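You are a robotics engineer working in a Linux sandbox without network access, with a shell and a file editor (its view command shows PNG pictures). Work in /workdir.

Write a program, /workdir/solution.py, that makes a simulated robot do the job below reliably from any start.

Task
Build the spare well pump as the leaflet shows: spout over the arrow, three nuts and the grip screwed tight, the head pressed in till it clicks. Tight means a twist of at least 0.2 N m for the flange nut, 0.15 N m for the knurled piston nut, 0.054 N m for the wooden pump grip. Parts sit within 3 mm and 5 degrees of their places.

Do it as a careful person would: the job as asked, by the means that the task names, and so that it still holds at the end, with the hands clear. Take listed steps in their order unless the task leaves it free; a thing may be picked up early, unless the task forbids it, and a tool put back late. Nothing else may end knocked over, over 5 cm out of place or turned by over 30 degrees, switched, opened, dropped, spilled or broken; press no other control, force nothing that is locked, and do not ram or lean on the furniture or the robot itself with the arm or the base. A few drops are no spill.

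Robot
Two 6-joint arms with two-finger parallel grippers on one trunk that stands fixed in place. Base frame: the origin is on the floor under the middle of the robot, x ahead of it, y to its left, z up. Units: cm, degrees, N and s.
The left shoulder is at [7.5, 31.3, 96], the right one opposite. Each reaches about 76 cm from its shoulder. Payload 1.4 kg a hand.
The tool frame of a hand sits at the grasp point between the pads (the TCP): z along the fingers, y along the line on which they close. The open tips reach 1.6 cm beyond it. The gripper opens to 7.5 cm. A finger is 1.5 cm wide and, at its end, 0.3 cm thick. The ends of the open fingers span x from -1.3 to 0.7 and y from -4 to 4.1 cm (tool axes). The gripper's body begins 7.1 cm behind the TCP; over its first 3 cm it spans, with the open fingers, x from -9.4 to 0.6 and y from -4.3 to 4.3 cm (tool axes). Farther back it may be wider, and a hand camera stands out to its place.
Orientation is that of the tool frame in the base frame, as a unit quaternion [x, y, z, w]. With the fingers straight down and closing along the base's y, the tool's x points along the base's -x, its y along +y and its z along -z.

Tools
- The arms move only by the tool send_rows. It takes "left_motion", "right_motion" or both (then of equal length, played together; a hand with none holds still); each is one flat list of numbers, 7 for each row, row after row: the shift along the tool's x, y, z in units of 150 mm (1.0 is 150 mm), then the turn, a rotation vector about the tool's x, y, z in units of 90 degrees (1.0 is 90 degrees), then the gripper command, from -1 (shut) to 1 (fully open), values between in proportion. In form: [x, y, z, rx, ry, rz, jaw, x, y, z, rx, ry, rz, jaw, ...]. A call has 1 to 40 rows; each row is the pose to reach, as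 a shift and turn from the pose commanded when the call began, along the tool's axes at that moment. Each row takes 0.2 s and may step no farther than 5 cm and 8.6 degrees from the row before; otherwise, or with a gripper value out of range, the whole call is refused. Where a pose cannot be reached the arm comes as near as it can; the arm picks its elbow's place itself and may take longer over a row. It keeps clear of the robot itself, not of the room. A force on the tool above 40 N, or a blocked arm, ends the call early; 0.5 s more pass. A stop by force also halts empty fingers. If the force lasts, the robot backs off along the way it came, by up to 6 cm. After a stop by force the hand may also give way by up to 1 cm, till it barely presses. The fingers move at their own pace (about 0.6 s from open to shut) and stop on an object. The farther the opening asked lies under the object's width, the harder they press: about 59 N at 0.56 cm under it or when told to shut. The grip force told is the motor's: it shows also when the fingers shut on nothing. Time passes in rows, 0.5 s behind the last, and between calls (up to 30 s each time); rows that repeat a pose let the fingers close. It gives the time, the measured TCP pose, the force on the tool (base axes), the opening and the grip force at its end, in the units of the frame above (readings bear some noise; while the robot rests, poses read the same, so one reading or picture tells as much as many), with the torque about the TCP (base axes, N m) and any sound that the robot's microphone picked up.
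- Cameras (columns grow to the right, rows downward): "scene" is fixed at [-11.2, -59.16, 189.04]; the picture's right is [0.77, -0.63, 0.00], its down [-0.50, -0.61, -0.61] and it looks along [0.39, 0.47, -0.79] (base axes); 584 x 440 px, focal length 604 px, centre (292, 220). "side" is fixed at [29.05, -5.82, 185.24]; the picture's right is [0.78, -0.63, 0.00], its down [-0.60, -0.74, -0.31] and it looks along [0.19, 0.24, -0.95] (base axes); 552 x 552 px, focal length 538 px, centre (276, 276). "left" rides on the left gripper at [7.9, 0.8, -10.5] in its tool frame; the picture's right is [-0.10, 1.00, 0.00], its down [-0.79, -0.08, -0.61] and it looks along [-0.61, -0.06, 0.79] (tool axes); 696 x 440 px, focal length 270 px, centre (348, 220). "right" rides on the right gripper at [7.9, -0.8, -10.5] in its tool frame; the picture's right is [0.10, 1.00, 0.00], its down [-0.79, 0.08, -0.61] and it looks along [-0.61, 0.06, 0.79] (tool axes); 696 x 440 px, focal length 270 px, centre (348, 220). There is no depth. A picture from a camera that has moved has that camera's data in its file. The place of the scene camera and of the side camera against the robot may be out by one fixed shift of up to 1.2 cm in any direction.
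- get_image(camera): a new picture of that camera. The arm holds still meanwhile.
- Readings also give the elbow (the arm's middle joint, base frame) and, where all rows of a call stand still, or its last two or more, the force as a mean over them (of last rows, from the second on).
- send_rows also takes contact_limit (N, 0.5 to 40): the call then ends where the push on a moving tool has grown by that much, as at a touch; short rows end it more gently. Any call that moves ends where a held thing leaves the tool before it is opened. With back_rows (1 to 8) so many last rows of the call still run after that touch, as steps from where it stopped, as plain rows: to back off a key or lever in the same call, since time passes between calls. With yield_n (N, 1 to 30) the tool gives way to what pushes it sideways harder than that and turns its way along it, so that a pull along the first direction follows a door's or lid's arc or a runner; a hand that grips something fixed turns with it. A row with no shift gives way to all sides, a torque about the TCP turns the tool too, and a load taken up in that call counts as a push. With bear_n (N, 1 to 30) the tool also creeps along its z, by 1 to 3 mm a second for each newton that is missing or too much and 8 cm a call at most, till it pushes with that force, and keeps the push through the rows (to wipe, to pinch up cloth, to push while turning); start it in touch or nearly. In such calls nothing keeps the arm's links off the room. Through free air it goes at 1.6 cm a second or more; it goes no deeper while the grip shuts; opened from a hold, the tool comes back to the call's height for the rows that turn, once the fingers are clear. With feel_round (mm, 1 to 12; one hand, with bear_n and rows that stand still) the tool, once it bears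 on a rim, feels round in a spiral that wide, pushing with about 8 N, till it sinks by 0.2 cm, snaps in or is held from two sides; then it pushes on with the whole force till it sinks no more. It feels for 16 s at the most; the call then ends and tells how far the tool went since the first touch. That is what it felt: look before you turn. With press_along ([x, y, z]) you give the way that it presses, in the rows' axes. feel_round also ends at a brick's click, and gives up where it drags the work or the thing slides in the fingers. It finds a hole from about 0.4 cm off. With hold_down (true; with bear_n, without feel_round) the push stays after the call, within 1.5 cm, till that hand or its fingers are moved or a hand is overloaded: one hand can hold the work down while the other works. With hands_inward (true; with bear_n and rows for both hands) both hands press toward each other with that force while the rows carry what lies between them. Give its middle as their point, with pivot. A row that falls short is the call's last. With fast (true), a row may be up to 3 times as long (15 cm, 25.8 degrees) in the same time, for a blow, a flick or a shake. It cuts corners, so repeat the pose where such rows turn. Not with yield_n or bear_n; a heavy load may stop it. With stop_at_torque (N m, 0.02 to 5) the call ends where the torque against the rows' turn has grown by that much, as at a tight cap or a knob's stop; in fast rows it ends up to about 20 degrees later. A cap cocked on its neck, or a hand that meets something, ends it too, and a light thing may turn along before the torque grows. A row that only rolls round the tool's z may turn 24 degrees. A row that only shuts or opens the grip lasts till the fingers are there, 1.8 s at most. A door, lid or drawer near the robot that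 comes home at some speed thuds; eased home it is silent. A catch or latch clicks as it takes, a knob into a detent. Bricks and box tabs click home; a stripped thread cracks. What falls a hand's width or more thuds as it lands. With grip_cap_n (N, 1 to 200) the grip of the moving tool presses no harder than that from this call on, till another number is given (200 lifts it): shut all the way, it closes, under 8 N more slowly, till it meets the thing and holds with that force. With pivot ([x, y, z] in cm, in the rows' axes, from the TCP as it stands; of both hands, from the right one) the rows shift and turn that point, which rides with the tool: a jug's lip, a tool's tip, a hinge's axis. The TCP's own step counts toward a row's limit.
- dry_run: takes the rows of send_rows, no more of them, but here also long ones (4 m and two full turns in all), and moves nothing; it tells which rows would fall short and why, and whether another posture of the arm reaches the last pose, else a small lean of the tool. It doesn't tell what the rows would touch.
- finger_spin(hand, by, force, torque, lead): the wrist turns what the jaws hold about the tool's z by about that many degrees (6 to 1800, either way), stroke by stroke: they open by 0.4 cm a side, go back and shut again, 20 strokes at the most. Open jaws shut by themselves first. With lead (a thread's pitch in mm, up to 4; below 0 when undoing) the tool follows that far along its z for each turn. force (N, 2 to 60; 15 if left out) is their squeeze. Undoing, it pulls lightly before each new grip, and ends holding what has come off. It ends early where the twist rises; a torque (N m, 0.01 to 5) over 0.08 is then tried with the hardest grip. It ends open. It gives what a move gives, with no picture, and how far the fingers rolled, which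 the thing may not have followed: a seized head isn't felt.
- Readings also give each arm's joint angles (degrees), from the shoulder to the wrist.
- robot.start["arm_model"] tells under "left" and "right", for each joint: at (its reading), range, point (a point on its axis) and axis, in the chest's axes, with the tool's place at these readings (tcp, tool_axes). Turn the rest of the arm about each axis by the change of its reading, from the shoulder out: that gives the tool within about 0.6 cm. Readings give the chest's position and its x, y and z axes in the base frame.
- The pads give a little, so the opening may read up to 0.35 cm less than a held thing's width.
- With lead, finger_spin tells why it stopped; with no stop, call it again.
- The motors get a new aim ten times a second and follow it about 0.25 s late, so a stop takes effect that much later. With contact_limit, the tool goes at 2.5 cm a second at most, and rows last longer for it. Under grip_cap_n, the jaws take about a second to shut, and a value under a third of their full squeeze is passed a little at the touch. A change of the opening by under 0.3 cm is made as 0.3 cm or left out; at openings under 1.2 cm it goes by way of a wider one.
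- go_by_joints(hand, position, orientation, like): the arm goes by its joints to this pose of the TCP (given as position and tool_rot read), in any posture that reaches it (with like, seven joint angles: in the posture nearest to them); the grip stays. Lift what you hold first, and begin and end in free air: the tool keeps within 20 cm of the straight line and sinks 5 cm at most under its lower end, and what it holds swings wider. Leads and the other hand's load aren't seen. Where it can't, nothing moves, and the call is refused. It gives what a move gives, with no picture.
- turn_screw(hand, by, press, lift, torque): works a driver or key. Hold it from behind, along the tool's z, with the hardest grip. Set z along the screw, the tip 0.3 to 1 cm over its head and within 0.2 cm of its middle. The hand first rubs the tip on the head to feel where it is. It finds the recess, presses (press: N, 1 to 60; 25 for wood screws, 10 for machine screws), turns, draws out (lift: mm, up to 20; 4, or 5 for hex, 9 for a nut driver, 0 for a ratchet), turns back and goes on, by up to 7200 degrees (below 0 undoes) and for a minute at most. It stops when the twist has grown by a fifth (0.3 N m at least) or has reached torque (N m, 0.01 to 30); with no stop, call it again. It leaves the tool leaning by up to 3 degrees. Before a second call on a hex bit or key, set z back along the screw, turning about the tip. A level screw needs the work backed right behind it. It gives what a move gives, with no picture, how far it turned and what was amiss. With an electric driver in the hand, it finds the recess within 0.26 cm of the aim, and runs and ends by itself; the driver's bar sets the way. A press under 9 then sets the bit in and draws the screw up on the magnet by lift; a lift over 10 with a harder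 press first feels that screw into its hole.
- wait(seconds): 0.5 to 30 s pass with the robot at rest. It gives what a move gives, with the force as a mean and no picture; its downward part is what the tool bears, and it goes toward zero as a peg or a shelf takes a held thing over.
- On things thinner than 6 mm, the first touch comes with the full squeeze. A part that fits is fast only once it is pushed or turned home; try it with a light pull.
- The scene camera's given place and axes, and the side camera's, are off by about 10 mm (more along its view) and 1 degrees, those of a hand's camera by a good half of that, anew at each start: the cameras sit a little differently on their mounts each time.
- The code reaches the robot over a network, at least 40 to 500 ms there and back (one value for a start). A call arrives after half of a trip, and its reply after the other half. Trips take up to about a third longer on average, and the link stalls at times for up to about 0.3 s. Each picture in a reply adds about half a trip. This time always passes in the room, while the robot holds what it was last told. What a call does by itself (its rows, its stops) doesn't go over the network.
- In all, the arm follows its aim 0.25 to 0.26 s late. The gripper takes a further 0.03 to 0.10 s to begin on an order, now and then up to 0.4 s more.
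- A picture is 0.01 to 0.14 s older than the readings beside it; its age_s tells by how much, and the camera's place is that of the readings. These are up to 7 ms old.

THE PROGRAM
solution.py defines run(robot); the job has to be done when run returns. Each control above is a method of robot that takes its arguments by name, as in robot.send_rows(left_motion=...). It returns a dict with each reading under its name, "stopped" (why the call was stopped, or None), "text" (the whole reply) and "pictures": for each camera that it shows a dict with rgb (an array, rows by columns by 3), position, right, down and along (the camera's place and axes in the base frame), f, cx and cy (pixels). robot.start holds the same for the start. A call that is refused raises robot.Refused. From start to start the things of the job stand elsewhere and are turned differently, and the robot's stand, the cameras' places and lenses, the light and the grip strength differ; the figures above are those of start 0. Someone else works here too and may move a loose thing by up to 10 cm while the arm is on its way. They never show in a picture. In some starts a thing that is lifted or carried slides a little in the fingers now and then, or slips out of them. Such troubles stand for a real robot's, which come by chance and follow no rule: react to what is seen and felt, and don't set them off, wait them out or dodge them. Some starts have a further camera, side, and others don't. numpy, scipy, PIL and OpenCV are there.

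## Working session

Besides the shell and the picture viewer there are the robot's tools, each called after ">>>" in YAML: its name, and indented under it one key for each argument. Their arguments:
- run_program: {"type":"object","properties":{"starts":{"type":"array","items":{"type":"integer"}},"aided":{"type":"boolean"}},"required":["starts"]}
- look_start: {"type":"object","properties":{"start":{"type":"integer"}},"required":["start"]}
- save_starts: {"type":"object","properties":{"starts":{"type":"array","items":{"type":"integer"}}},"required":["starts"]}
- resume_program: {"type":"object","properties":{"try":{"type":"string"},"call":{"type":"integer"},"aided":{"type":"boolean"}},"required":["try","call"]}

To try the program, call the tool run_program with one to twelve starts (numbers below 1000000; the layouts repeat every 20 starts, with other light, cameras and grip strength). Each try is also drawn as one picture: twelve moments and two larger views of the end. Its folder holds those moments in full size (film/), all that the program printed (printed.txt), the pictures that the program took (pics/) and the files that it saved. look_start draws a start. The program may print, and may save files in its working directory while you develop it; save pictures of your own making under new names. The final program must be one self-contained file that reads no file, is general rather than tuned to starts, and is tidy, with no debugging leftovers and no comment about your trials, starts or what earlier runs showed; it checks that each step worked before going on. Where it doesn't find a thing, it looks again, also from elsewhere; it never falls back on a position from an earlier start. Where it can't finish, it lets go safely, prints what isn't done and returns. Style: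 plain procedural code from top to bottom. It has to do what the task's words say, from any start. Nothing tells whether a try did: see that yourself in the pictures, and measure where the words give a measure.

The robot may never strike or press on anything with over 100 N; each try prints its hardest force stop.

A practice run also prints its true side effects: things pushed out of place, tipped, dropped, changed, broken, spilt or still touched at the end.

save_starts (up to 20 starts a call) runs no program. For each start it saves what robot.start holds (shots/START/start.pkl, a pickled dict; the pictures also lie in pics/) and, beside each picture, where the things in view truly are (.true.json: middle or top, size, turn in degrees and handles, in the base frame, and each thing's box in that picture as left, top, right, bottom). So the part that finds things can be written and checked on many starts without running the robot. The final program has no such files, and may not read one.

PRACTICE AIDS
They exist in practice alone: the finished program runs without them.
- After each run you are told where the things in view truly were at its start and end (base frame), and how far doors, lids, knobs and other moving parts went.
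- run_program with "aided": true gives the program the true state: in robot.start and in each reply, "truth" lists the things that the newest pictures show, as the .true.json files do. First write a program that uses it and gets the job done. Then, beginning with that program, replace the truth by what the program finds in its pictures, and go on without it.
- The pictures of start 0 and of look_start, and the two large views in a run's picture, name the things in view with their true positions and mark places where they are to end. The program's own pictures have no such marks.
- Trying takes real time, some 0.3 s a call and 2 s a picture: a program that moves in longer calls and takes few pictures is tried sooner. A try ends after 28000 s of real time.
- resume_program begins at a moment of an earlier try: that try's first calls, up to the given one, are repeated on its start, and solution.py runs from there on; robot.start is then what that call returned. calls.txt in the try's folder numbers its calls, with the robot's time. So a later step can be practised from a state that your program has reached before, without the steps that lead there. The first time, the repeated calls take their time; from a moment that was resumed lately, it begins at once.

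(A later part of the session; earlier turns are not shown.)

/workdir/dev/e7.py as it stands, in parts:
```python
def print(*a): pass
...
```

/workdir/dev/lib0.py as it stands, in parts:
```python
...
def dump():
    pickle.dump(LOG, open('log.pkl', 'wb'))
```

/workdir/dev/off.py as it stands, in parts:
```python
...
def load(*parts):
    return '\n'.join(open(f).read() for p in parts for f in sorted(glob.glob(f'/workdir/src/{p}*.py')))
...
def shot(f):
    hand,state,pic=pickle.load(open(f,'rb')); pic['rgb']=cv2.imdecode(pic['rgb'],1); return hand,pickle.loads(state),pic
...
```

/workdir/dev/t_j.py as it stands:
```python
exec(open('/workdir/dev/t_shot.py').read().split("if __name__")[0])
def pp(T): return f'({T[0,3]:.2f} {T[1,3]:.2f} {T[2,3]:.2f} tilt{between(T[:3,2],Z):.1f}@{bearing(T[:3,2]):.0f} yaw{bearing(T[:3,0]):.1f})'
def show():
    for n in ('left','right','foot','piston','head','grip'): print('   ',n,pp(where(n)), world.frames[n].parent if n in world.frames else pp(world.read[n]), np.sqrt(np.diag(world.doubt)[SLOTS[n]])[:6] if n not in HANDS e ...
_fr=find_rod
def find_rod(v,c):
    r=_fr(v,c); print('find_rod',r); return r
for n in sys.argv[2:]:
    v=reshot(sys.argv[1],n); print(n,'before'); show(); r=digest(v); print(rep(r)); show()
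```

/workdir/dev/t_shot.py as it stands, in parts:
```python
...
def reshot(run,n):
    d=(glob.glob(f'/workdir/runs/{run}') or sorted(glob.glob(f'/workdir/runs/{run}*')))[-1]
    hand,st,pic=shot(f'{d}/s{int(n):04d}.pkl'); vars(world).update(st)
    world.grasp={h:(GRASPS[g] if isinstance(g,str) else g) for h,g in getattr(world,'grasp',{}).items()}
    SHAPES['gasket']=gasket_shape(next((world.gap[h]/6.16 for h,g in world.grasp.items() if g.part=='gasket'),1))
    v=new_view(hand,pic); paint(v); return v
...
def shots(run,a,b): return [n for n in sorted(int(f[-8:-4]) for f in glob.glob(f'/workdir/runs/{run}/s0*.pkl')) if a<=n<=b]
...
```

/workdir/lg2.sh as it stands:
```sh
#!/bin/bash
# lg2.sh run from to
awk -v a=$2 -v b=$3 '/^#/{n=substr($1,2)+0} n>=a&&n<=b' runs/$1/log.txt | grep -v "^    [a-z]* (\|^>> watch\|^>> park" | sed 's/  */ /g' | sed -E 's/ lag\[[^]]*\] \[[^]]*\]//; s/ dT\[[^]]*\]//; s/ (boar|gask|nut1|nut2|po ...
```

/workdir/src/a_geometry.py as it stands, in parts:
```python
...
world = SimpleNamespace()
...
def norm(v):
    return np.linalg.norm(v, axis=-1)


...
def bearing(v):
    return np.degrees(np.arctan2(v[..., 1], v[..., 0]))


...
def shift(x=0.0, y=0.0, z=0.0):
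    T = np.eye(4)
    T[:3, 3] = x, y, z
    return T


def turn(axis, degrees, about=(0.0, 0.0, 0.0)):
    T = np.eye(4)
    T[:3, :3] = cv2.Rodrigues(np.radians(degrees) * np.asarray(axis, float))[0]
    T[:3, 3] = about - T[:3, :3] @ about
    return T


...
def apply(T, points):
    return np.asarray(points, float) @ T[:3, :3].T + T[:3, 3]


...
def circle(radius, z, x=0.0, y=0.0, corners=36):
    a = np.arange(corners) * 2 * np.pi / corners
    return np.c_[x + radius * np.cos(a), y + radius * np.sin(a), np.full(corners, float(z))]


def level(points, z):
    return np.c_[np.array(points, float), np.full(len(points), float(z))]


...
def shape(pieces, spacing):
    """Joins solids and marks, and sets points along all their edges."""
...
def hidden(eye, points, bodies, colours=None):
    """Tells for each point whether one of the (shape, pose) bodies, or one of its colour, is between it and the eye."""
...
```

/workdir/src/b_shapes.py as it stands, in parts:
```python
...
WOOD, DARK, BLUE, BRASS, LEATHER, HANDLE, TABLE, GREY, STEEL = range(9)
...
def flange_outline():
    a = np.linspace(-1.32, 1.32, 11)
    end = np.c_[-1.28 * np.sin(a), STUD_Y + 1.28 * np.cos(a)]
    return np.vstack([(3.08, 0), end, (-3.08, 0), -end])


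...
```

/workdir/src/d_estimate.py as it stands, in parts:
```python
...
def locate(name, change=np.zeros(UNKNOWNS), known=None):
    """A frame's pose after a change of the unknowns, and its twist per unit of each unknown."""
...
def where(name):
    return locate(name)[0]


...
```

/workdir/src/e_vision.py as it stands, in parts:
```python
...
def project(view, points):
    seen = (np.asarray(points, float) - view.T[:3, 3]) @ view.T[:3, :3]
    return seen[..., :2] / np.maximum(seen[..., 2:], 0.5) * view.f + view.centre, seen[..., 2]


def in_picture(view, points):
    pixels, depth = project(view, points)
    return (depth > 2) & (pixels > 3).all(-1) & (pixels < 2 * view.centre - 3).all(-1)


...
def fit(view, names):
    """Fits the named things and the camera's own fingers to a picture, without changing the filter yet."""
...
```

View /workdir/v/a.png

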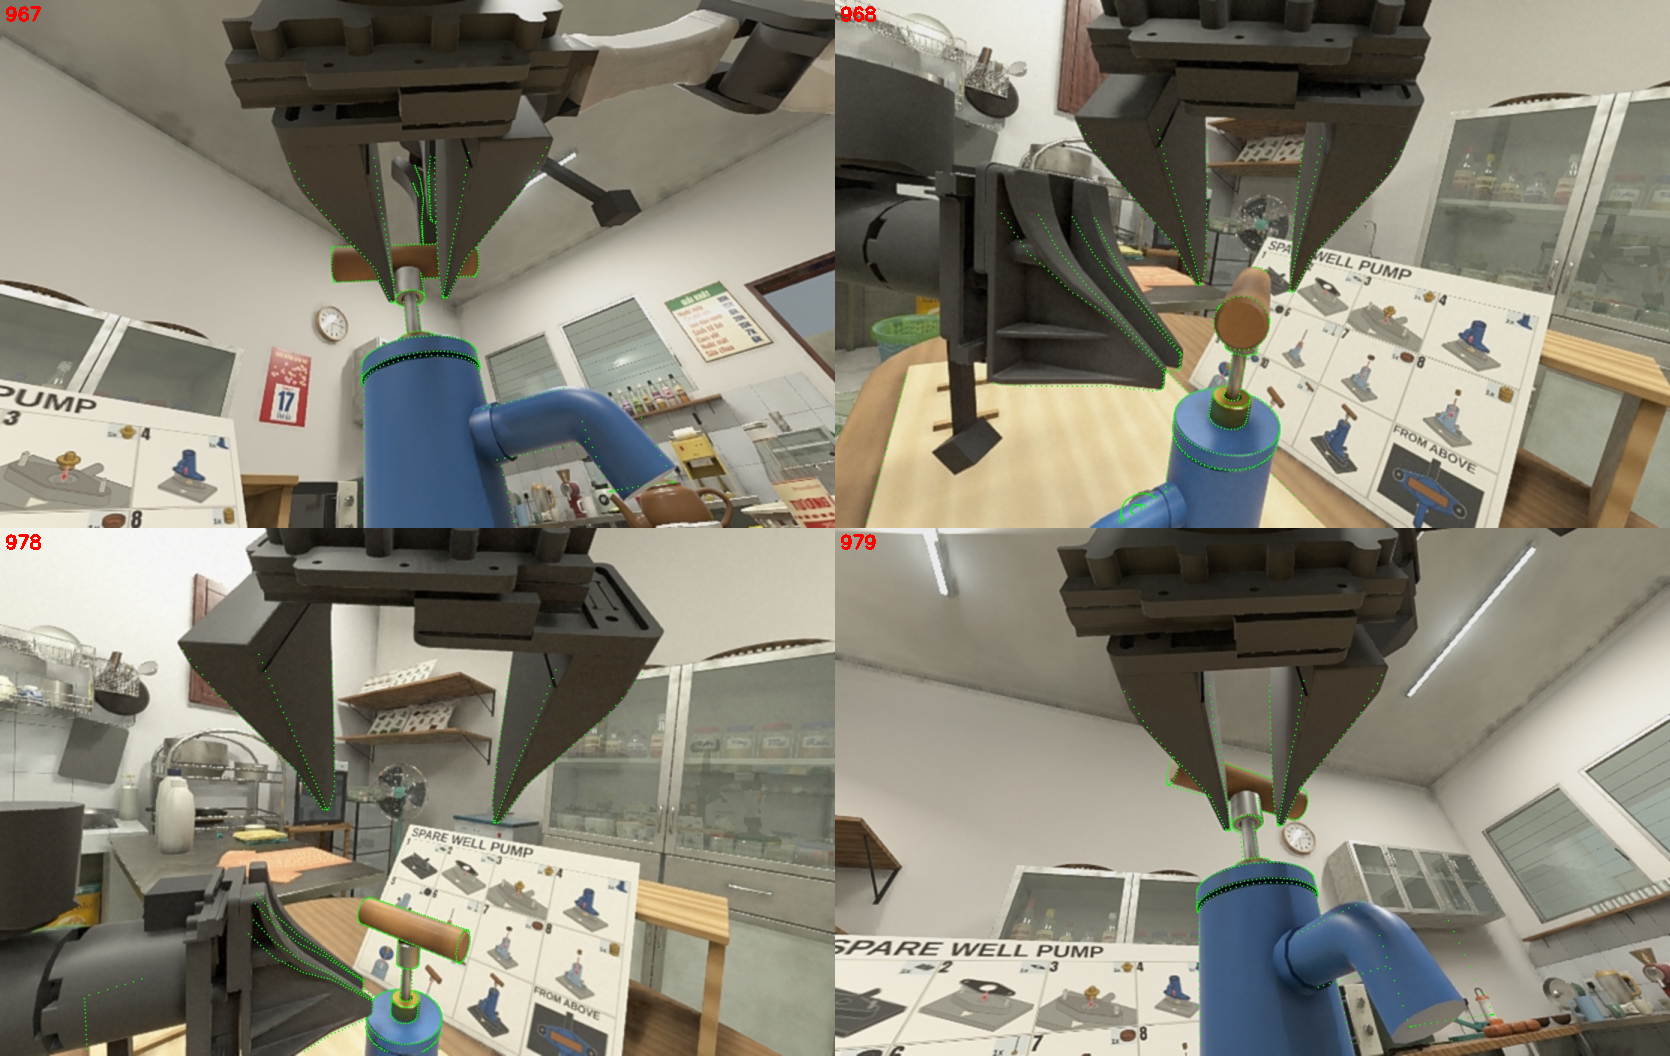

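```bash
cd /workdir; sed -n 60,185p src/a_geometry.py; cd dev; OMP_NUM_THREADS=1 python t_j.py 062_start136 963 964 967 | grep "foot\|before\|head:"
```

```text
    T[:3, 3] = about - T[:3, :3] @ about
    return T


def pose(step):
    """The pose for a shift and a rotation vector."""
    return shift(*step[:3]) @ turn(step[3:], 1.0)


def step_of(T):
    return np.r_[T[:3, 3], Rotation.from_matrix(T[:3, :3]).as_rotvec(degrees=True)]


def inverse(T):
    return np.linalg.inv(T)


def apply(T, points):
    return np.asarray(points, float) @ T[:3, :3].T + T[:3, 3]


def glide(start, end, step=3.0, angle=7.0):
    """Evenly spaced poses on the straight way from start to end."""
    whole = step_of(inverse(start) @ end)
    count = int(np.ceil(max(norm(whole[:3]) / step, norm(whole[3:]) / angle, 1)))
    return [start @ pose(whole * i / count) for i in range(1, count + 1)]


def twists(T):
    """Maps a small step in the frame T to a twist about the base frame's origin."""
    A = np.zeros((6, 6))
    A[:3, :3] = T[:3, :3]
    A[3:, 3:] = np.radians(T[:3, :3])
    A[:3, 3:] = np.cross(T[:3, 3], A[3:, 3:].T).T
    return A


def circle(radius, z, x=0.0, y=0.0, corners=36):
    a = np.arange(corners) * 2 * np.pi / corners
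    return np.c_[x + radius * np.cos(a), y + radius * np.sin(a), np.full(corners, float(z))]


def level(points, z):
    return np.c_[np.array(points, float), np.full(len(points), float(z))]


def rectangle(x0, x1, y0, y1):
    return [(x1, y0), (x1, y1), (x0, y1), (x0, y0)]


def loft(low, high, colour, frame=np.eye(4), rims=(True, True)):
    """A convex solid between two outlines, with the edges that a camera can see on it."""
    low, high = apply(frame, low), apply(frame, high)
    after = np.roll(np.arange(len(low)), -1)
    sides = unit(np.cross(low[after] + high[after] - low - high, high + high[after] - low - low[after]))
    up = np.tile(frame[:3, 2], (len(low), 1))
    corners = np.vstack([low, high])
    normals = np.vstack([sides, -up[:1], up[:1]])
    edges = [(low[after], high[after], sides, sides[after], (sides * sides[after]).sum(1) < 0.9)]
    edges += [(rim, rim[after], sides, face, np.ones(len(rim), bool))
              for rim, face, seen in ((low, -up, rims[0]), (high, up, rims[1])) if seen]
    return SimpleNamespace(normals=normals, offsets=(normals @ corners.T).max(1), corners=corners, colour=colour,
                           middle=corners.mean(0), radius=norm(corners - corners.mean(0)).max(),
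                           edges=[np.concatenate(column) for column in zip(*edges)])


def tube(radius, z0, z1, colour, x=0.0, y=0.0, **more):
    return loft(circle(radius, z0, x, y), circle(radius, z1, x, y), colour, **more)


def slab(outline, z0, z1, colour, **more):
    return loft(level(outline, z0), level(outline, z1), colour, **more)


def mark(outline, facing=1.0):
    """The rim of a hole or of a painted sign on a level face."""
    face = np.tile(Z * facing, (len(outline), 1))
    return SimpleNamespace(normals=None, colour=-1,
                           edges=[outline, np.roll(outline, -1, 0), face, face, np.ones(len(outline), bool)])


def shape(pieces, spacing):
    """Joins solids and marks, and sets points along all their edges."""
    columns = []
    for piece in pieces:
        a, b, face1, face2, sharp = piece.edges
        count = np.ceil(norm(b - a) / spacing - 0.013).astype(int).clip(1)
        i = np.repeat(np.arange(len(a)), count)
        t = (np.arange(len(i)) - np.repeat(np.cumsum(count) - count, count) + 0.5) / count[i]
        columns.append((a[i] + (b - a)[i] * t[:, None], (b - a)[i] / count[i, None], face1[i], face2[i], sharp[i],
                        np.full(len(i), piece.colour)))
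    at, along, face1, face2, sharp, colour = map(np.concatenate, zip(*columns))
    return SimpleNamespace(at=at, along=along, face1=face1, face2=face2, sharp=sharp, colour=colour,
                           solids=[piece for piece in pieces if piece.normals is not None])


def hidden(eye, points, bodies, colours=None):
    """Tells for each point whether one of the (shape, pose) bodies, or one of its colour, is between it and the eye."""
    result = np.zeros(len(points), bool)
    for body, T in bodies:
        back = inverse(T)
        start = apply(back, eye)
        ways = apply(back, points) - start
        rays = unit(ways)
        for solid in body.solids:
            middle = solid.middle - start
            asked = ~result if colours is None else ~result & (colours == solid.colour)
            near = np.nonzero(asked & (middle @ middle - (rays @ middle) ** 2 < solid.radius ** 2))[0]
            if len(near):
                slope = ways[near] @ solid.normals.T
                t = (solid.offsets - 0.03 - solid.normals @ start) / np.where(np.abs(slope) < 1e-9, 1e-9, slope)
                result[near] = np.where(slope < 0, t, 0).max(1) < np.where(slope >= 0, t, 1).min(1).clip(max=1)
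    return result


def distance(points, bodies, limit=3.0):
    """How far each point is from the nearest body, up to a limit; below zero inside of one."""
    result = np.full(len(points), limit)
    for body, T in bodies:
        for solid in body.solids:
            away = points - apply(T, solid.middle)
            near = np.nonzero(np.einsum('ij,ij->i', away, away) < (solid.radius + limit) ** 2)[0]
            if len(near):
                local = (points[near] - T[:3, 3]) @ T[:3, :3]
                result[near] = np.minimum(result[near], (local @ solid.normals.T - solid.offsets).max(1))
    return result
963 before
    foot (50.44 4.18 73.30 tilt0.1@-21 yaw-169.0) None [0.06 0.07 0.01 0.01 0.02 0.74]
head:287/0.95/0.86 barrel:626/0.77/0.74 grip:223/0.92/0.24 piston:50/0.99/1.00 left:145/1.00/0.96
    foot (50.46 4.19 73.30 tilt0.1@-20 yaw-169.3) None [0.06 0.06 0.01 0.01 0.02 0.61]
964 before
    foot (50.46 4.19 73.30 tilt0.1@-20 yaw-169.3) None [0.06 0.06 0.01 0.01 0.02 0.61]
board:184/1.00/0.97 head:546/0.98/0.70 barrel:192/0.77/0.98 foot:19/0.40/1.00 grip:254/0.99/0.55 piston:81/0.99/1.00 right:112/0.21/0.69 nut1:55/0.43/0.04
    foot (50.47 4.20 73.30 tilt0.1@-20 yaw-169.3) None [0.06 0.06 0.01 0.01 0.02 0.43]
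967 before
    foot (50.47 4.20 73.30 tilt0.1@-20 yaw-169.3) None [0.06 0.06 0.01 0.01 0.02 0.43]
head:287/0.95/0.88 barrel:626/0.80/0.77 grip:252/0.95/0.28 piston:53/1.00/1.00 left:141/1.00/0.96
    foot (50.47 4.20 73.30 tilt0.1@-20 yaw-169.3) None [0.06 0.06 0.01 0.01 0.02 0.41]
```

```bash
cd /workdir/dev; cat > t_sp.py <<'E'
exec(open('/workdir/dev/t_shot.py').read().split("if __name__")[0])
from scipy.optimize import minimize
views=[]
for run,rng in (('062_start136',(560,936)),('062_start133',(560,816)),('062_start122',(700,900))):
    c=[]
    for n in shots(run,*rng):
        v=reshot(run,n)
        B=where('barrel'); pts=apply(B,[(3.5,0,9.5),(5.5,0,9.4),(7.2,0,7.3)])
        if in_picture(v,pts).all() and not hidden(v.T[:3,3],pts,v.hands).any():
            px,d=project(v,pts); c.append((norm(px[0]-px[2]),n))
    c.sort(reverse=True); print(run,[(int(a),b) for a,b in c[:12]],len(c))
    for _,n in c[:3]+c[6:30:8]:
        v=reshot(run,n); 
        ch,_,r=fit(v,[k for k in ('head','board','foot','nut1','nut2') if k in world.frames]); v.T=locate(v.hand+' lens',ch)[0]; v.B=locate('barrel',ch)[0]; v.n=(run[-3:],n)
        v.blue=(v.colours[...,BLUE]>0.3).astype(np.uint8); views.append(v)
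pickle.dump([SimpleNamespace(T=v.T,B=v.B,f=v.f,centre=v.centre,blue=v.blue,rgb=v.rgb,n=v.n) for v in views],open('/workdir/v/spout.pkl','wb'))
E
OMP_NUM_THREADS=1 timeout 500 python t_sp.py
```

```text
062_start136 [(178, 640), (160, 642), (156, 644), (155, 646), (151, 662), (149, 624), (140, 656), (140, 906), (133, 602), (130, 813), (129, 817), (124, 935)] 29
062_start133 [(192, 575), (179, 590), (165, 584), (136, 815), (132, 582), (122, 638), (103, 772), (102, 711), (95, 579), (82, 662), (82, 658), (82, 655)] 25
062_start122 [(142, 860), (131, 781), (123, 886), (123, 890), (111, 713), (99, 790), (65, 775), (64, 789), (64, 780), (50, 756), (47, 750), (43, 748)] 21
```

```bash
cd /workdir/dev; cat > t_sp2.py <<'E'
exec(open('/workdir/dev/off.py').read())
from scipy.optimize import minimize
views=pickle.load(open('/workdir/v/spout.pkl','rb'))
def rings(p):
    z0,x1,R,al,Ln,r=p; out=[(np.array([2.3,0,z0]),0)]
    for a in np.linspace(0,al,7): out.append((np.array([x1+R*np.sin(np.radians(a)),0,z0-R*(1-np.cos(np.radians(a)))]),a))
    out.append((out[-1][0]+Ln*np.array([np.cos(np.radians(al)),0,-np.sin(np.radians(al))]),al))
    return [apply(shift(*c)@turn(Y,90+a),circle(r,0)) for c,a in out]
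def sil(v,rs,k=4):
    m=np.zeros((v.blue.shape[0],v.blue.shape[1]),np.uint8)
    for a,b in zip(rs,rs[1:]):
        px=project(v,apply(v.B,np.vstack([a,b])))[0]
        cv2.fillConvexPoly(m,cv2.convexHull((px*16).astype(np.int32)),255,cv2.LINE_AA,4)
    return m/255.
for v in views:
    body=cv2.dilate(np.maximum(sil(v,[circle(3.0,0),circle(3.0,14)]),sil(v,[level(flange_outline(),0),level(flange_outline(),0.8)])).astype(np.uint8),np.ones((7,7)))
    near=sil(v,[circle(2.2,5,6),circle(2.2,11.5,6)])+sil(v,[circle(2.2,8,3),circle(2.2,11.5,3)])+sil(v,[circle(2.2,5,7.5),circle(2.2,11.5,7.5)])
    v.use=(body==0)&(near>0); v.soft=cv2.GaussianBlur(v.blue.astype(np.float32),(0,0),1.0)
def cost(p): 
    rs=rings(p); return sum((np.abs(sil(v,rs)-v.soft)*v.use).sum()/max(v.soft[v.use].sum(),50) for v in views)/len(views)
p=np.array([9.55,4.4,2.0,60,1.8,0.92])
for _ in range(2):
    r=minimize(cost,p,method='Nelder-Mead',options=dict(initial_simplex=np.vstack([p,p+np.diag([0.2,0.4,0.5,8,0.5,0.08])]),maxfev=350)); p=r.x; print(p,r.fun)
rs=rings(p); print([x.mean(0).round(2) for x in rs], np.vstack(rs).max(0))
ims=[]
for v in views:
    im=(v.rgb[:,:,::-1]**0.8*255).astype(np.uint8).copy(); k=3
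    im=cv2.resize(im,None,fx=k,fy=k,interpolation=cv2.INTER_CUBIC); m=cv2.resize(sil(v,rs),None,fx=k,fy=k)>0.5
    cv2.drawContours(im,cv2.findContours(m.astype(np.uint8),0,1)[0],-1,(0,255,0),1)
    c=(project(v,apply(v.B,(5.5,0,8.6)))[0]*k).astype(int); im=cv2.copyMakeBorder(im,400,400,400,400,0); ims.append(cv2.resize(im[c[1]+100:c[1]+700,c[0]+100:c[0]+700][::-1,::-1],(330,330)))
while len(ims)%5: ims.append(ims[0]*0)
cv2.imwrite('/workdir/v/a.png',np.vstack([np.hstack(ims[i:i+5]) for i in range(0,len(ims),5)]))
E
OMP_NUM_THREADS=1 timeout 500 python t_sp2.py
```

```text
[ 9.57  5.59  1.54 79.54  0.94  0.81] 0.14313700141307384
[ 9.58  5.6   1.53 79.61  0.94  0.82] 0.14290996798189146
[array([ 2.3 , -0.  ,  9.58]), array([ 5.6 , -0.  ,  9.58]), array([ 5.95, -0.  ,  9.54]), array([ 6.28, -0.  ,  9.42]), array([6.58, 0.  , 9.22]), array([ 6.82, -0.  ,  8.97]), array([7.  , 0.  , 8.66]), array([ 7.1 , -0.  ,  8.32]), array([ 7.27, -0.  ,  7.4 ])] [ 8.08  0.82 10.4 ]
```

View /workdir/v/a.png

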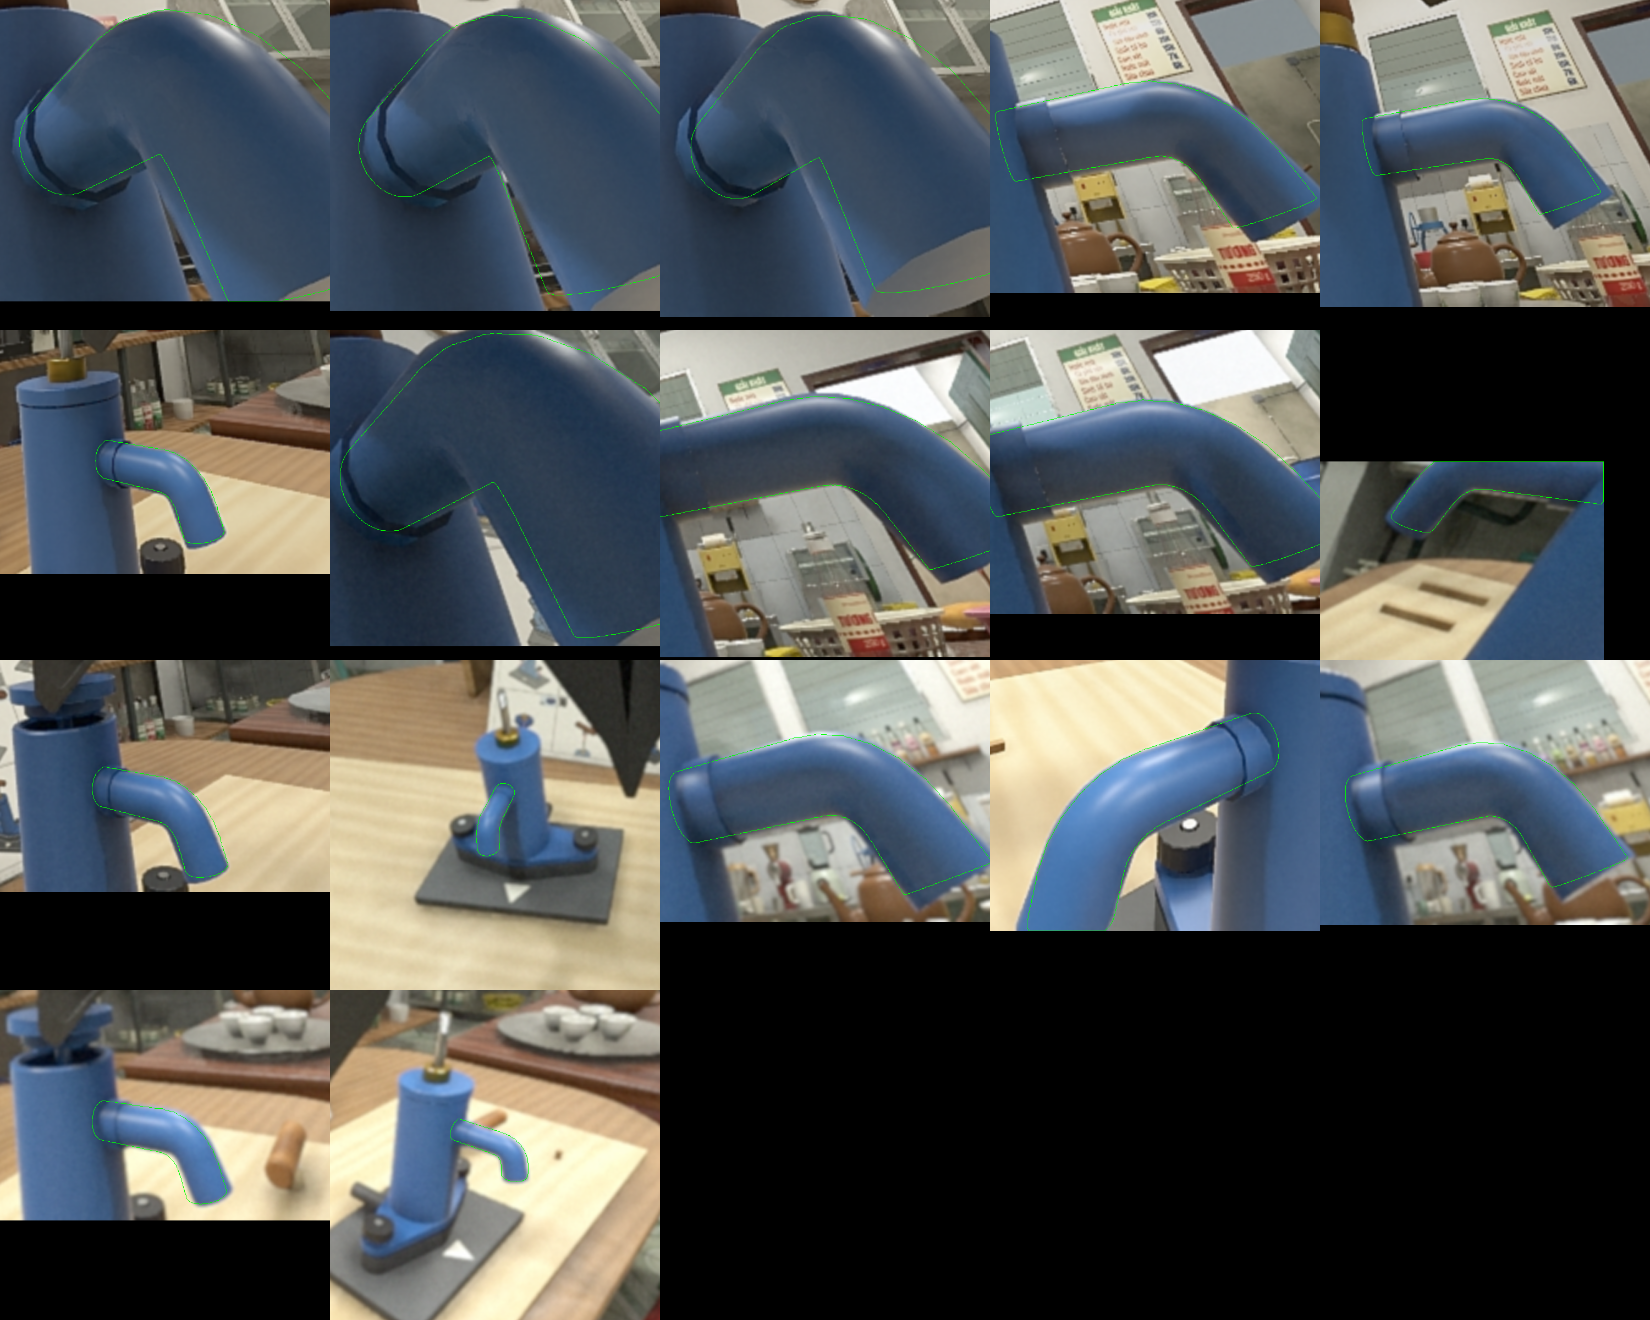

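```bash
cd /workdir; n=$(grep -n "felt right grip" runs/062_start122/log.txt | head -1 | cut -d: -f1); tail -n +$n runs/062_start122/log.txt | grep -v "^>> watch\|^>> park\|^    [a-z0-9]* (" | grep "look\|!!!!\|>>\|grip\|l n17" | sed 's/  */ /g' | sed -E 's/ lag\[[^]]*\] \[[^]]*\]//; s/ dT\[[^]]*\]//; s/ (gask|nut1|nut2|popp|seal|knur):[^ ]*//g' | cut -c1-150 | head -50; cd dev; OMP_NUM_THREADS=1 python - <<'E'
exec(open('/workdir/dev/t_shot.py').read().split("if __name__")[0])
for n in shots('062_start122',886,990):
    hand,st,pic=shot(f'/workdir/runs/062_start122/s{n:04d}.pkl'); vars(world).update(st)
    print(n,hand,'foot %.1f grip %.1f'%(bearing(where('foot')[:3,0]),bearing(where('grip')[:3,0])))
E
```

```text
>> felt right grip 0.14
#886 look l barr:623/66 head:286/93 grip:213/87 left:150/93 | grip d[-0.03 -0.07 -0.06] off[ 0.01 -0.01 -1.36] tilt1.3
#887 look r boar:234/64 barr:225/88 head:554/98 grip:261/97 pist:96/100 righ:113/77 | grip d[-0.02 0.06 -0.06] off[ 0.01 0.02 -1.42] tilt0.6
#888 t1297 r n2 (51.66 4.98 97.54 h44.7 p46.4 r-0.9) F[-1.5, -0.8, -0.2] T[0.01, 0.0, 0.02] g3.97/0.1 {'grip_cap_n': 200} 
#890 look l barr:622/61 head:289/95 grip:249/91 pist:63/99 left:154/93 |
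#891 look r boar:208/85 barr:120/95 head:474/97 grip:205/98 pist:70/100 righ:236/95 |
>> expect grip 249/0.91/0.20 205/0.98/0.54
#897 t1312 l n17 (50.83 5.76 92.74 h-29.5 p91.6 r-0.3) F[8.7, -4.0, -2.6] T[-0.08, -0.08, -0.04] g0.72/52.1 
#901 look r head:304/97 grip:316/94 righ:262/100 boar:187/36/t33! |
#902 look l barr:622/74 head:288/95 pist:65/98 left:236/98 grip:265/63/t16! |
>> expect grip 316/0.94/0.31 265/0.63/0.16
#907 t1331 l n17 (51.13 6.13 92.65 h-51.0 p91.7 r-0.3) F[2.8, -1.5, 1.2] T[0.01, 0.01, -0.08] g0.72/52.7 
#911 look r boar:178/92 head:310/98 grip:313/97 righ:262/100 |
#912 look l barr:638/66 head:291/96 left:236/97 grip:178/82/t11! |
>> expect grip 313/0.97/0.34 178/0.82/0.11
#917 t1349 l n17 (51.05 6.09 92.62 h-49.0 p91.8 r-0.4) F[2.1, -0.2, -0.1] T[-0.02, 0.0, -0.04] g0.72/52.5 
#921 look r boar:178/80 head:307/98 grip:317/95 righ:262/100 |
#922 look l barr:646/73 head:296/96 left:236/98 grip:185/62/t19! |
>> expect grip 317/0.95/0.35 185/0.62/0.19
#927 t1367 l n17 (51.02 6.13 92.59 h-50.1 p91.6 r-0.3) F[0.5, -0.2, 1.0] T[0.05, 0.02, -0.03] g0.72/51.8 
#931 look r boar:178/94 head:323/97 grip:316/96 righ:262/100 |
>> nudged ['grip']
#932 look l barr:643/66 head:286/94 grip:188/85 pist:71/100 left:236/98 |
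>> expect grip 316/0.96/0.38 188/0.85/0.28
#937 t1386 l n17 (51.07 6.10 92.65 h-51.0 p91.4 r-0.4) F[-0.3, -0.4, -0.9] T[0.01, 0.02, -0.03] g0.7/52.3 
#941 look r boar:160/100 head:362/99 grip:364/97 righ:262/98 |
#942 look l barr:646/65 head:290/96 grip:198/80 pist:67/100 left:236/92 |
>> expect grip 364/0.97/0.36 198/0.80/0.18
!!!! Trouble('the grip is not in line with the studs') ['screw_on_grip', 'square_grip']
>> free_hands 
#943 t1393 l n2 (48.47 9.11 92.36 h-50.4 p91.5 r-0.3) F[0.9, -0.7, -1.3] T[0.02, -0.01, -0.02] g3.6/0.0 {'grip_cap_n': 200} 
>> search []
>> search []
>> search []
>> search []
>>>> screw the grip on
!!!! Trouble('the grip is out of reach') ['screw_on_grip', 'bring_in']
>> free_hands 
>> search []
>> search []
>> search []
>> search []
>>>> screw the grip on
!!!! Trouble('the grip is out of reach') ['screw_on_grip', 'bring_in']
>> free_hands 
>> search []
>> search []
>> search []
>> search []
>>>> screw the grip on
886 left foot -178.9 grip -44.5
887 right foot -178.9 grip -44.0
890 left foot -178.9 grip -45.0
891 right foot -178.9 grip -44.4
901 right foot -178.9 grip 1.1
902 left foot -178.9 grip -1.7
911 right foot -178.9 grip 1.1
912 left foot -178.9 grip -6.5
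921 right foot -178.9 grip 1.1
922 left foot -178.9 grip -3.7
931 right foot -178.9 grip 1.1
932 left foot -178.9 grip -2.9
941 right foot -178.9 grip 1.1
942 left foot -178.9 grip -3.5
948 left foot -178.9 grip -3.1
950 left foot -178.9 grip -3.1
952 left foot -178.9 grip -3.1
954 left foot -178.9 grip -3.1
957 right foot -178.9 grip -3.1
959 right foot -178.9 grip -3.1
961 right foot -178.9 grip -3.1
963 right foot -178.9 grip -3.1
966 left foot -178.9 grip -2.9
968 left foot -178.9 grip -2.9
970 left foot -178.9 grip -2.9
972 left foot -178.9 grip -2.9
975 right foot -178.9 grip -2.9
977 right foot -178.9 grip -2.9
979 right foot -178.9 grip -2.9
981 right foot -178.9 grip -2.9
984 left foot -178.9 grip -2.8
986 left foot -178.9 grip -2.8
988 left foot -178.9 grip -2.8
990 left foot -178.9 grip -2.8
```

```bash
cd /workdir; W=150 ./lg2.sh 062_start135 903 1200 | grep -v "^#[0-9]* t[0-9]* [lr] n[0-9]* .*g[0-9.]*/0\.[0-9] *$" | head -90; tail -12 runs/062_start135/printed.txt | cut -c1-200
```

```text
dropped grip 60 3.5 [ 61.8 -16.1 73.1] 903
!!!! Trouble('dev: dropped the grip') ['screw_on_grip', 'bring_in', 'fetch', 'pick']
>> free_hands 
#908 t1642 l n8 (30.13 9.90 106.09 h-0.2 p18.1 r-0.3) F[-1.9, 1.5, -2.3] T[-0.02, 0.02, -0.05] g0.0/46.2 
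#912 t1648 l n5 (38.06 27.82 100.02 h0.2 p14.9 r0.1) F[-3.1, 0.7, -2.4] T[0.01, -0.03, 0.07] g0.0/46.0 
#917 t1659 r n8 (29.93 -9.81 105.97 h0.0 p18.3 r0.3) F[-2.2, -2.1, -2.6] T[0.03, 0.02, 0.01] g0.0/41.1 
#921 t1665 r n5 (38.01 -27.68 99.99 h-0.5 p15.0 r0.0) F[-3.0, 0.4, -1.9] T[-0.02, -0.04, -0.05] g0.0/46.2 
>> search ['grip']
>> lay grip (57.15 -15.52 74.11 tilt86.0@16 yaw16.5)
>> search []
>> search []
>> search []
 nut1 (52.58 12.41 77.92 tilt0.5@-81 yaw-63.2) foot 
 nut2 (52.47 -0.81 77.90 tilt0.8@76 yaw25.6) foot 
== survey5 call 925 t 1672 real 3242
>> examine grip
#927 look r righ:303/100 |
#929 look r righ:303/85 |
>> lay grip (57.04 -15.29 74.11 tilt86.0@15 yaw15.0)
>> lay grip (57.14 -15.58 74.18 tilt88.2@19 yaw71.0)
>> lay grip (62.38 -13.86 74.11 tilt86.0@-165 yaw-165.0)
>> lay grip (62.41 -14.11 74.11 tilt86.0@-168 yaw-168.0)
>> lay grip (62.29 -13.58 74.11 tilt86.0@-159 yaw-159.0)
>> lay grip (57.20 -15.24 73.75 tilt28.0@-40 yaw49.5)
>> lay grip (57.16 -14.47 73.75 tilt28.0@-45 yaw45.0)
>> lay grip (57.30 -15.50 73.75 tilt28.0@-39 yaw51.0)
>> lay grip (57.32 -15.58 73.75 tilt28.0@72 yaw162.0)
>> lay grip (57.46 -14.40 73.75 tilt28.0@-50 yaw40.5)
>> lay grip (57.96 -14.34 73.23 tilt0.0@0 yaw15.0)
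>> lay grip (62.31 -13.87 74.03 tilt85.2@-167 yaw-139.0)
>> expect grip 438/0.92/0.60 359/0.76/0.59
>>>> screw the grip on
>> reach right socket (61.60 -14.07 75.20 h13.9 p24.9 r-2.1)
#931 look r grip:503/96 righ:253/100 |
>> expect grip 503/0.96/0.73
#933 look r grip:584/84 righ:253/100 |
#936 t1697 r n3 (61.65 -14.03 75.17 h15.2 p25.2 r-1.8) F[0.4, 0.8, 1.3] T[-0.05, 0.01, 0.03] g1.68/59.8  
#937 t1699 r n2 (61.76 -14.01 78.33 h15.2 p25.1 r-1.8) F[-2.0, -0.8, -1.0] T[0.01, -0.06, -0.02] g1.68/59.8 
#938 look r grip:621/100 righ:109/93 | grip d[-0.02 0.02 -0.02] off[ 9.97 -19.73 -18.71] tilt85.3
>> expect grip 621/1.00/0.71
>> set_down right grip
#939 t1703 r n2 (58.72 -8.66 77.36 h29.0 p25.6 r0.1) F[-5.8, -1.8, -0.1] T[0.04, -0.04, -0.07] g1.68/60.7 
#940 look r grip:622/99 righ:109/93 | grip d[ 0.02 -0.03 0.05] off[ 6.91 -14.19 -19.63] tilt86.0
#941 t1705 r n1 (58.69 -8.66 76.13 h29.1 p25.7 r0.1) F[0.6, -0.3, 0.6] T[0.0, 0.01, -0.01] g1.68/60.2 
#942 t1707 r n1 (58.37 -8.96 75.59 h29.4 p25.3 r-0.0) F[5.4, 2.2, -1.2] T[-0.04, 0.04, -0.04] g1.68/59.6 
#943 t1708 r n1 (58.62 -8.94 75.90 h29.4 p25.6 r-0.1) F[-2.4, -0.6, -1.1] T[0.02, -0.02, -0.01] g1.68/60.2 
#944 t1709 r n3 (58.60 -8.94 75.37 h29.4 p25.5 r-0.1) F[-0.9, 0.6, 1.5] T[-0.03, -0.01, -0.02] g1.68/60.5 
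>> lay grip (59.25 -8.52 74.17 tilt86.0@-150 yaw-174.0)
>> examine grip
#948 look r righ:302/100 |
#950 look r righ:302/90 |
>> lay grip (54.40 -11.27 74.11 tilt86.0@30 yaw30.0)
>> lay grip (59.34 -8.45 74.11 tilt86.0@-152 yaw-151.5)
>> lay grip (54.53 -10.96 74.11 tilt86.0@25 yaw25.5)
>> lay grip (54.32 -11.63 74.11 tilt86.0@36 yaw36.0)
>> lay grip (59.67 -8.65 74.11 tilt86.0@-156 yaw-156.0)
>> lay grip (55.53 -11.41 73.75 tilt28.0@96 yaw-174.0)
>> lay grip (59.21 -8.44 74.10 tilt86.1@-151 yaw-143.8)
>> expect grip 390/0.99/0.37 425/0.81/0.59
>> reach right socket (58.52 -8.99 75.33 h30.1 p26.0 r0.2)
#952 look r grip:512/95 righ:252/96 |
>> expect grip 512/0.95/0.66
#954 look r grip:586/92 righ:252/98 |
#960 t1734 r n3 (58.51 -8.90 75.24 h30.2 p25.6 r0.1) F[1.0, 0.1, 0.5] T[0.01, -0.05, 0.02] g1.68/60.7  
#961 t1736 r n2 (58.52 -8.87 78.66 h30.3 p25.5 r0.1) F[5.7, 3.5, -2.5] T[0.0, -0.05, 0.03] g1.68/60.0 
#962 look r grip:617/99 righ:108/93 | grip d[ 0.1 0.1 -0.16] off[ 6.74 -14.3 -18.47] tilt85.8
>> expect grip 617/0.99/0.66
>> set_down right grip
#963 t1740 r n2 (58.35 -8.49 77.37 h15.1 p25.4 r0.4) F[-3.3, -0.7, -0.2] T[-0.02, 0.0, 0.04] g1.68/59.8 
#964 look r grip:629/98 righ:108/90 | grip d[ 0.01 -0.11 0.11] off[ 6.72 -14.28 -19.61] tilt85.8
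#965 t1742 r n1 (58.37 -8.58 75.76 h15.4 p25.4 r0.3) F[-3.7, -2.0, 1.6] T[-0.01, 0.03, -0.07] g1.68/59.7 
#966 t1744 r n3 (58.41 -8.66 75.23 h15.4 p25.4 r0.3) F[-1.6, 0.2, 1.3] T[-0.05, 0.01, 0.02] g1.68/59.6 
>> lay grip (59.26 -8.51 74.04 tilt86.0@-165 yaw-164.5)
>> examine grip
#970 look r righ:302/92 |
#972 look r righ:302/86 |
>> lay grip (59.09 -8.38 74.11 tilt86.0@-164 yaw-163.5)
>> lay grip (53.77 -9.88 74.11 tilt86.0@15 yaw15.0)
>> lay grip (51.67 -4.73 73.75 tilt28.0@-27 yaw63.0)
>> lay grip (53.74 -9.51 74.11 tilt86.0@12 yaw12.0)
>> lay grip (51.38 -4.73 73.75 tilt28.0@-21 yaw69.0)
>> lay grip (51.99 -4.70 73.75 tilt28.0@-35 yaw55.5)
>> lay grip (52.05 -4.03 73.75 tilt28.0@-39 yaw51.0)
>> lay grip (58.90 -7.70 74.11 tilt86.0@-166 yaw-166.5)
>> lay grip (59.05 -8.13 74.11 tilt86.0@-160 yaw-160.5)
>> lay grip (52.35 -3.95 73.75 tilt28.0@-44 yaw46.5)
>> lay grip (53.64 -7.42 73.23 tilt0.0@0 yaw18.0)
>> lay grip (53.53 -7.07 73.23 tilt0.0@0 yaw-166.5)
>> lay grip (59.20 -8.26 74.07 tilt86.3@-164 yaw-178.2)
>> expect grip 418/0.95/0.35 447/0.83/0.53
While trying to put the knurled nut on: the knurl has slipped out of the left hand.
While trying to put the knurled nut on: the knurl has slipped out of the left hand.
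dropped grip 60 3.5 [ 61.8 -16.1  73.1] 903
While trying to screw the grip on: dev: dropped the grip.
While trying to screw the grip on: the grip has slipped out of the right hand.
While trying to screw the grip on: no hand can bring the grip to its place.
While trying to screw the grip on: no hand can bring the grip to its place.
dev: stop after Trouble('the grip has swung too far in the fingers')
t 2442 calls 1376 real 4426
```

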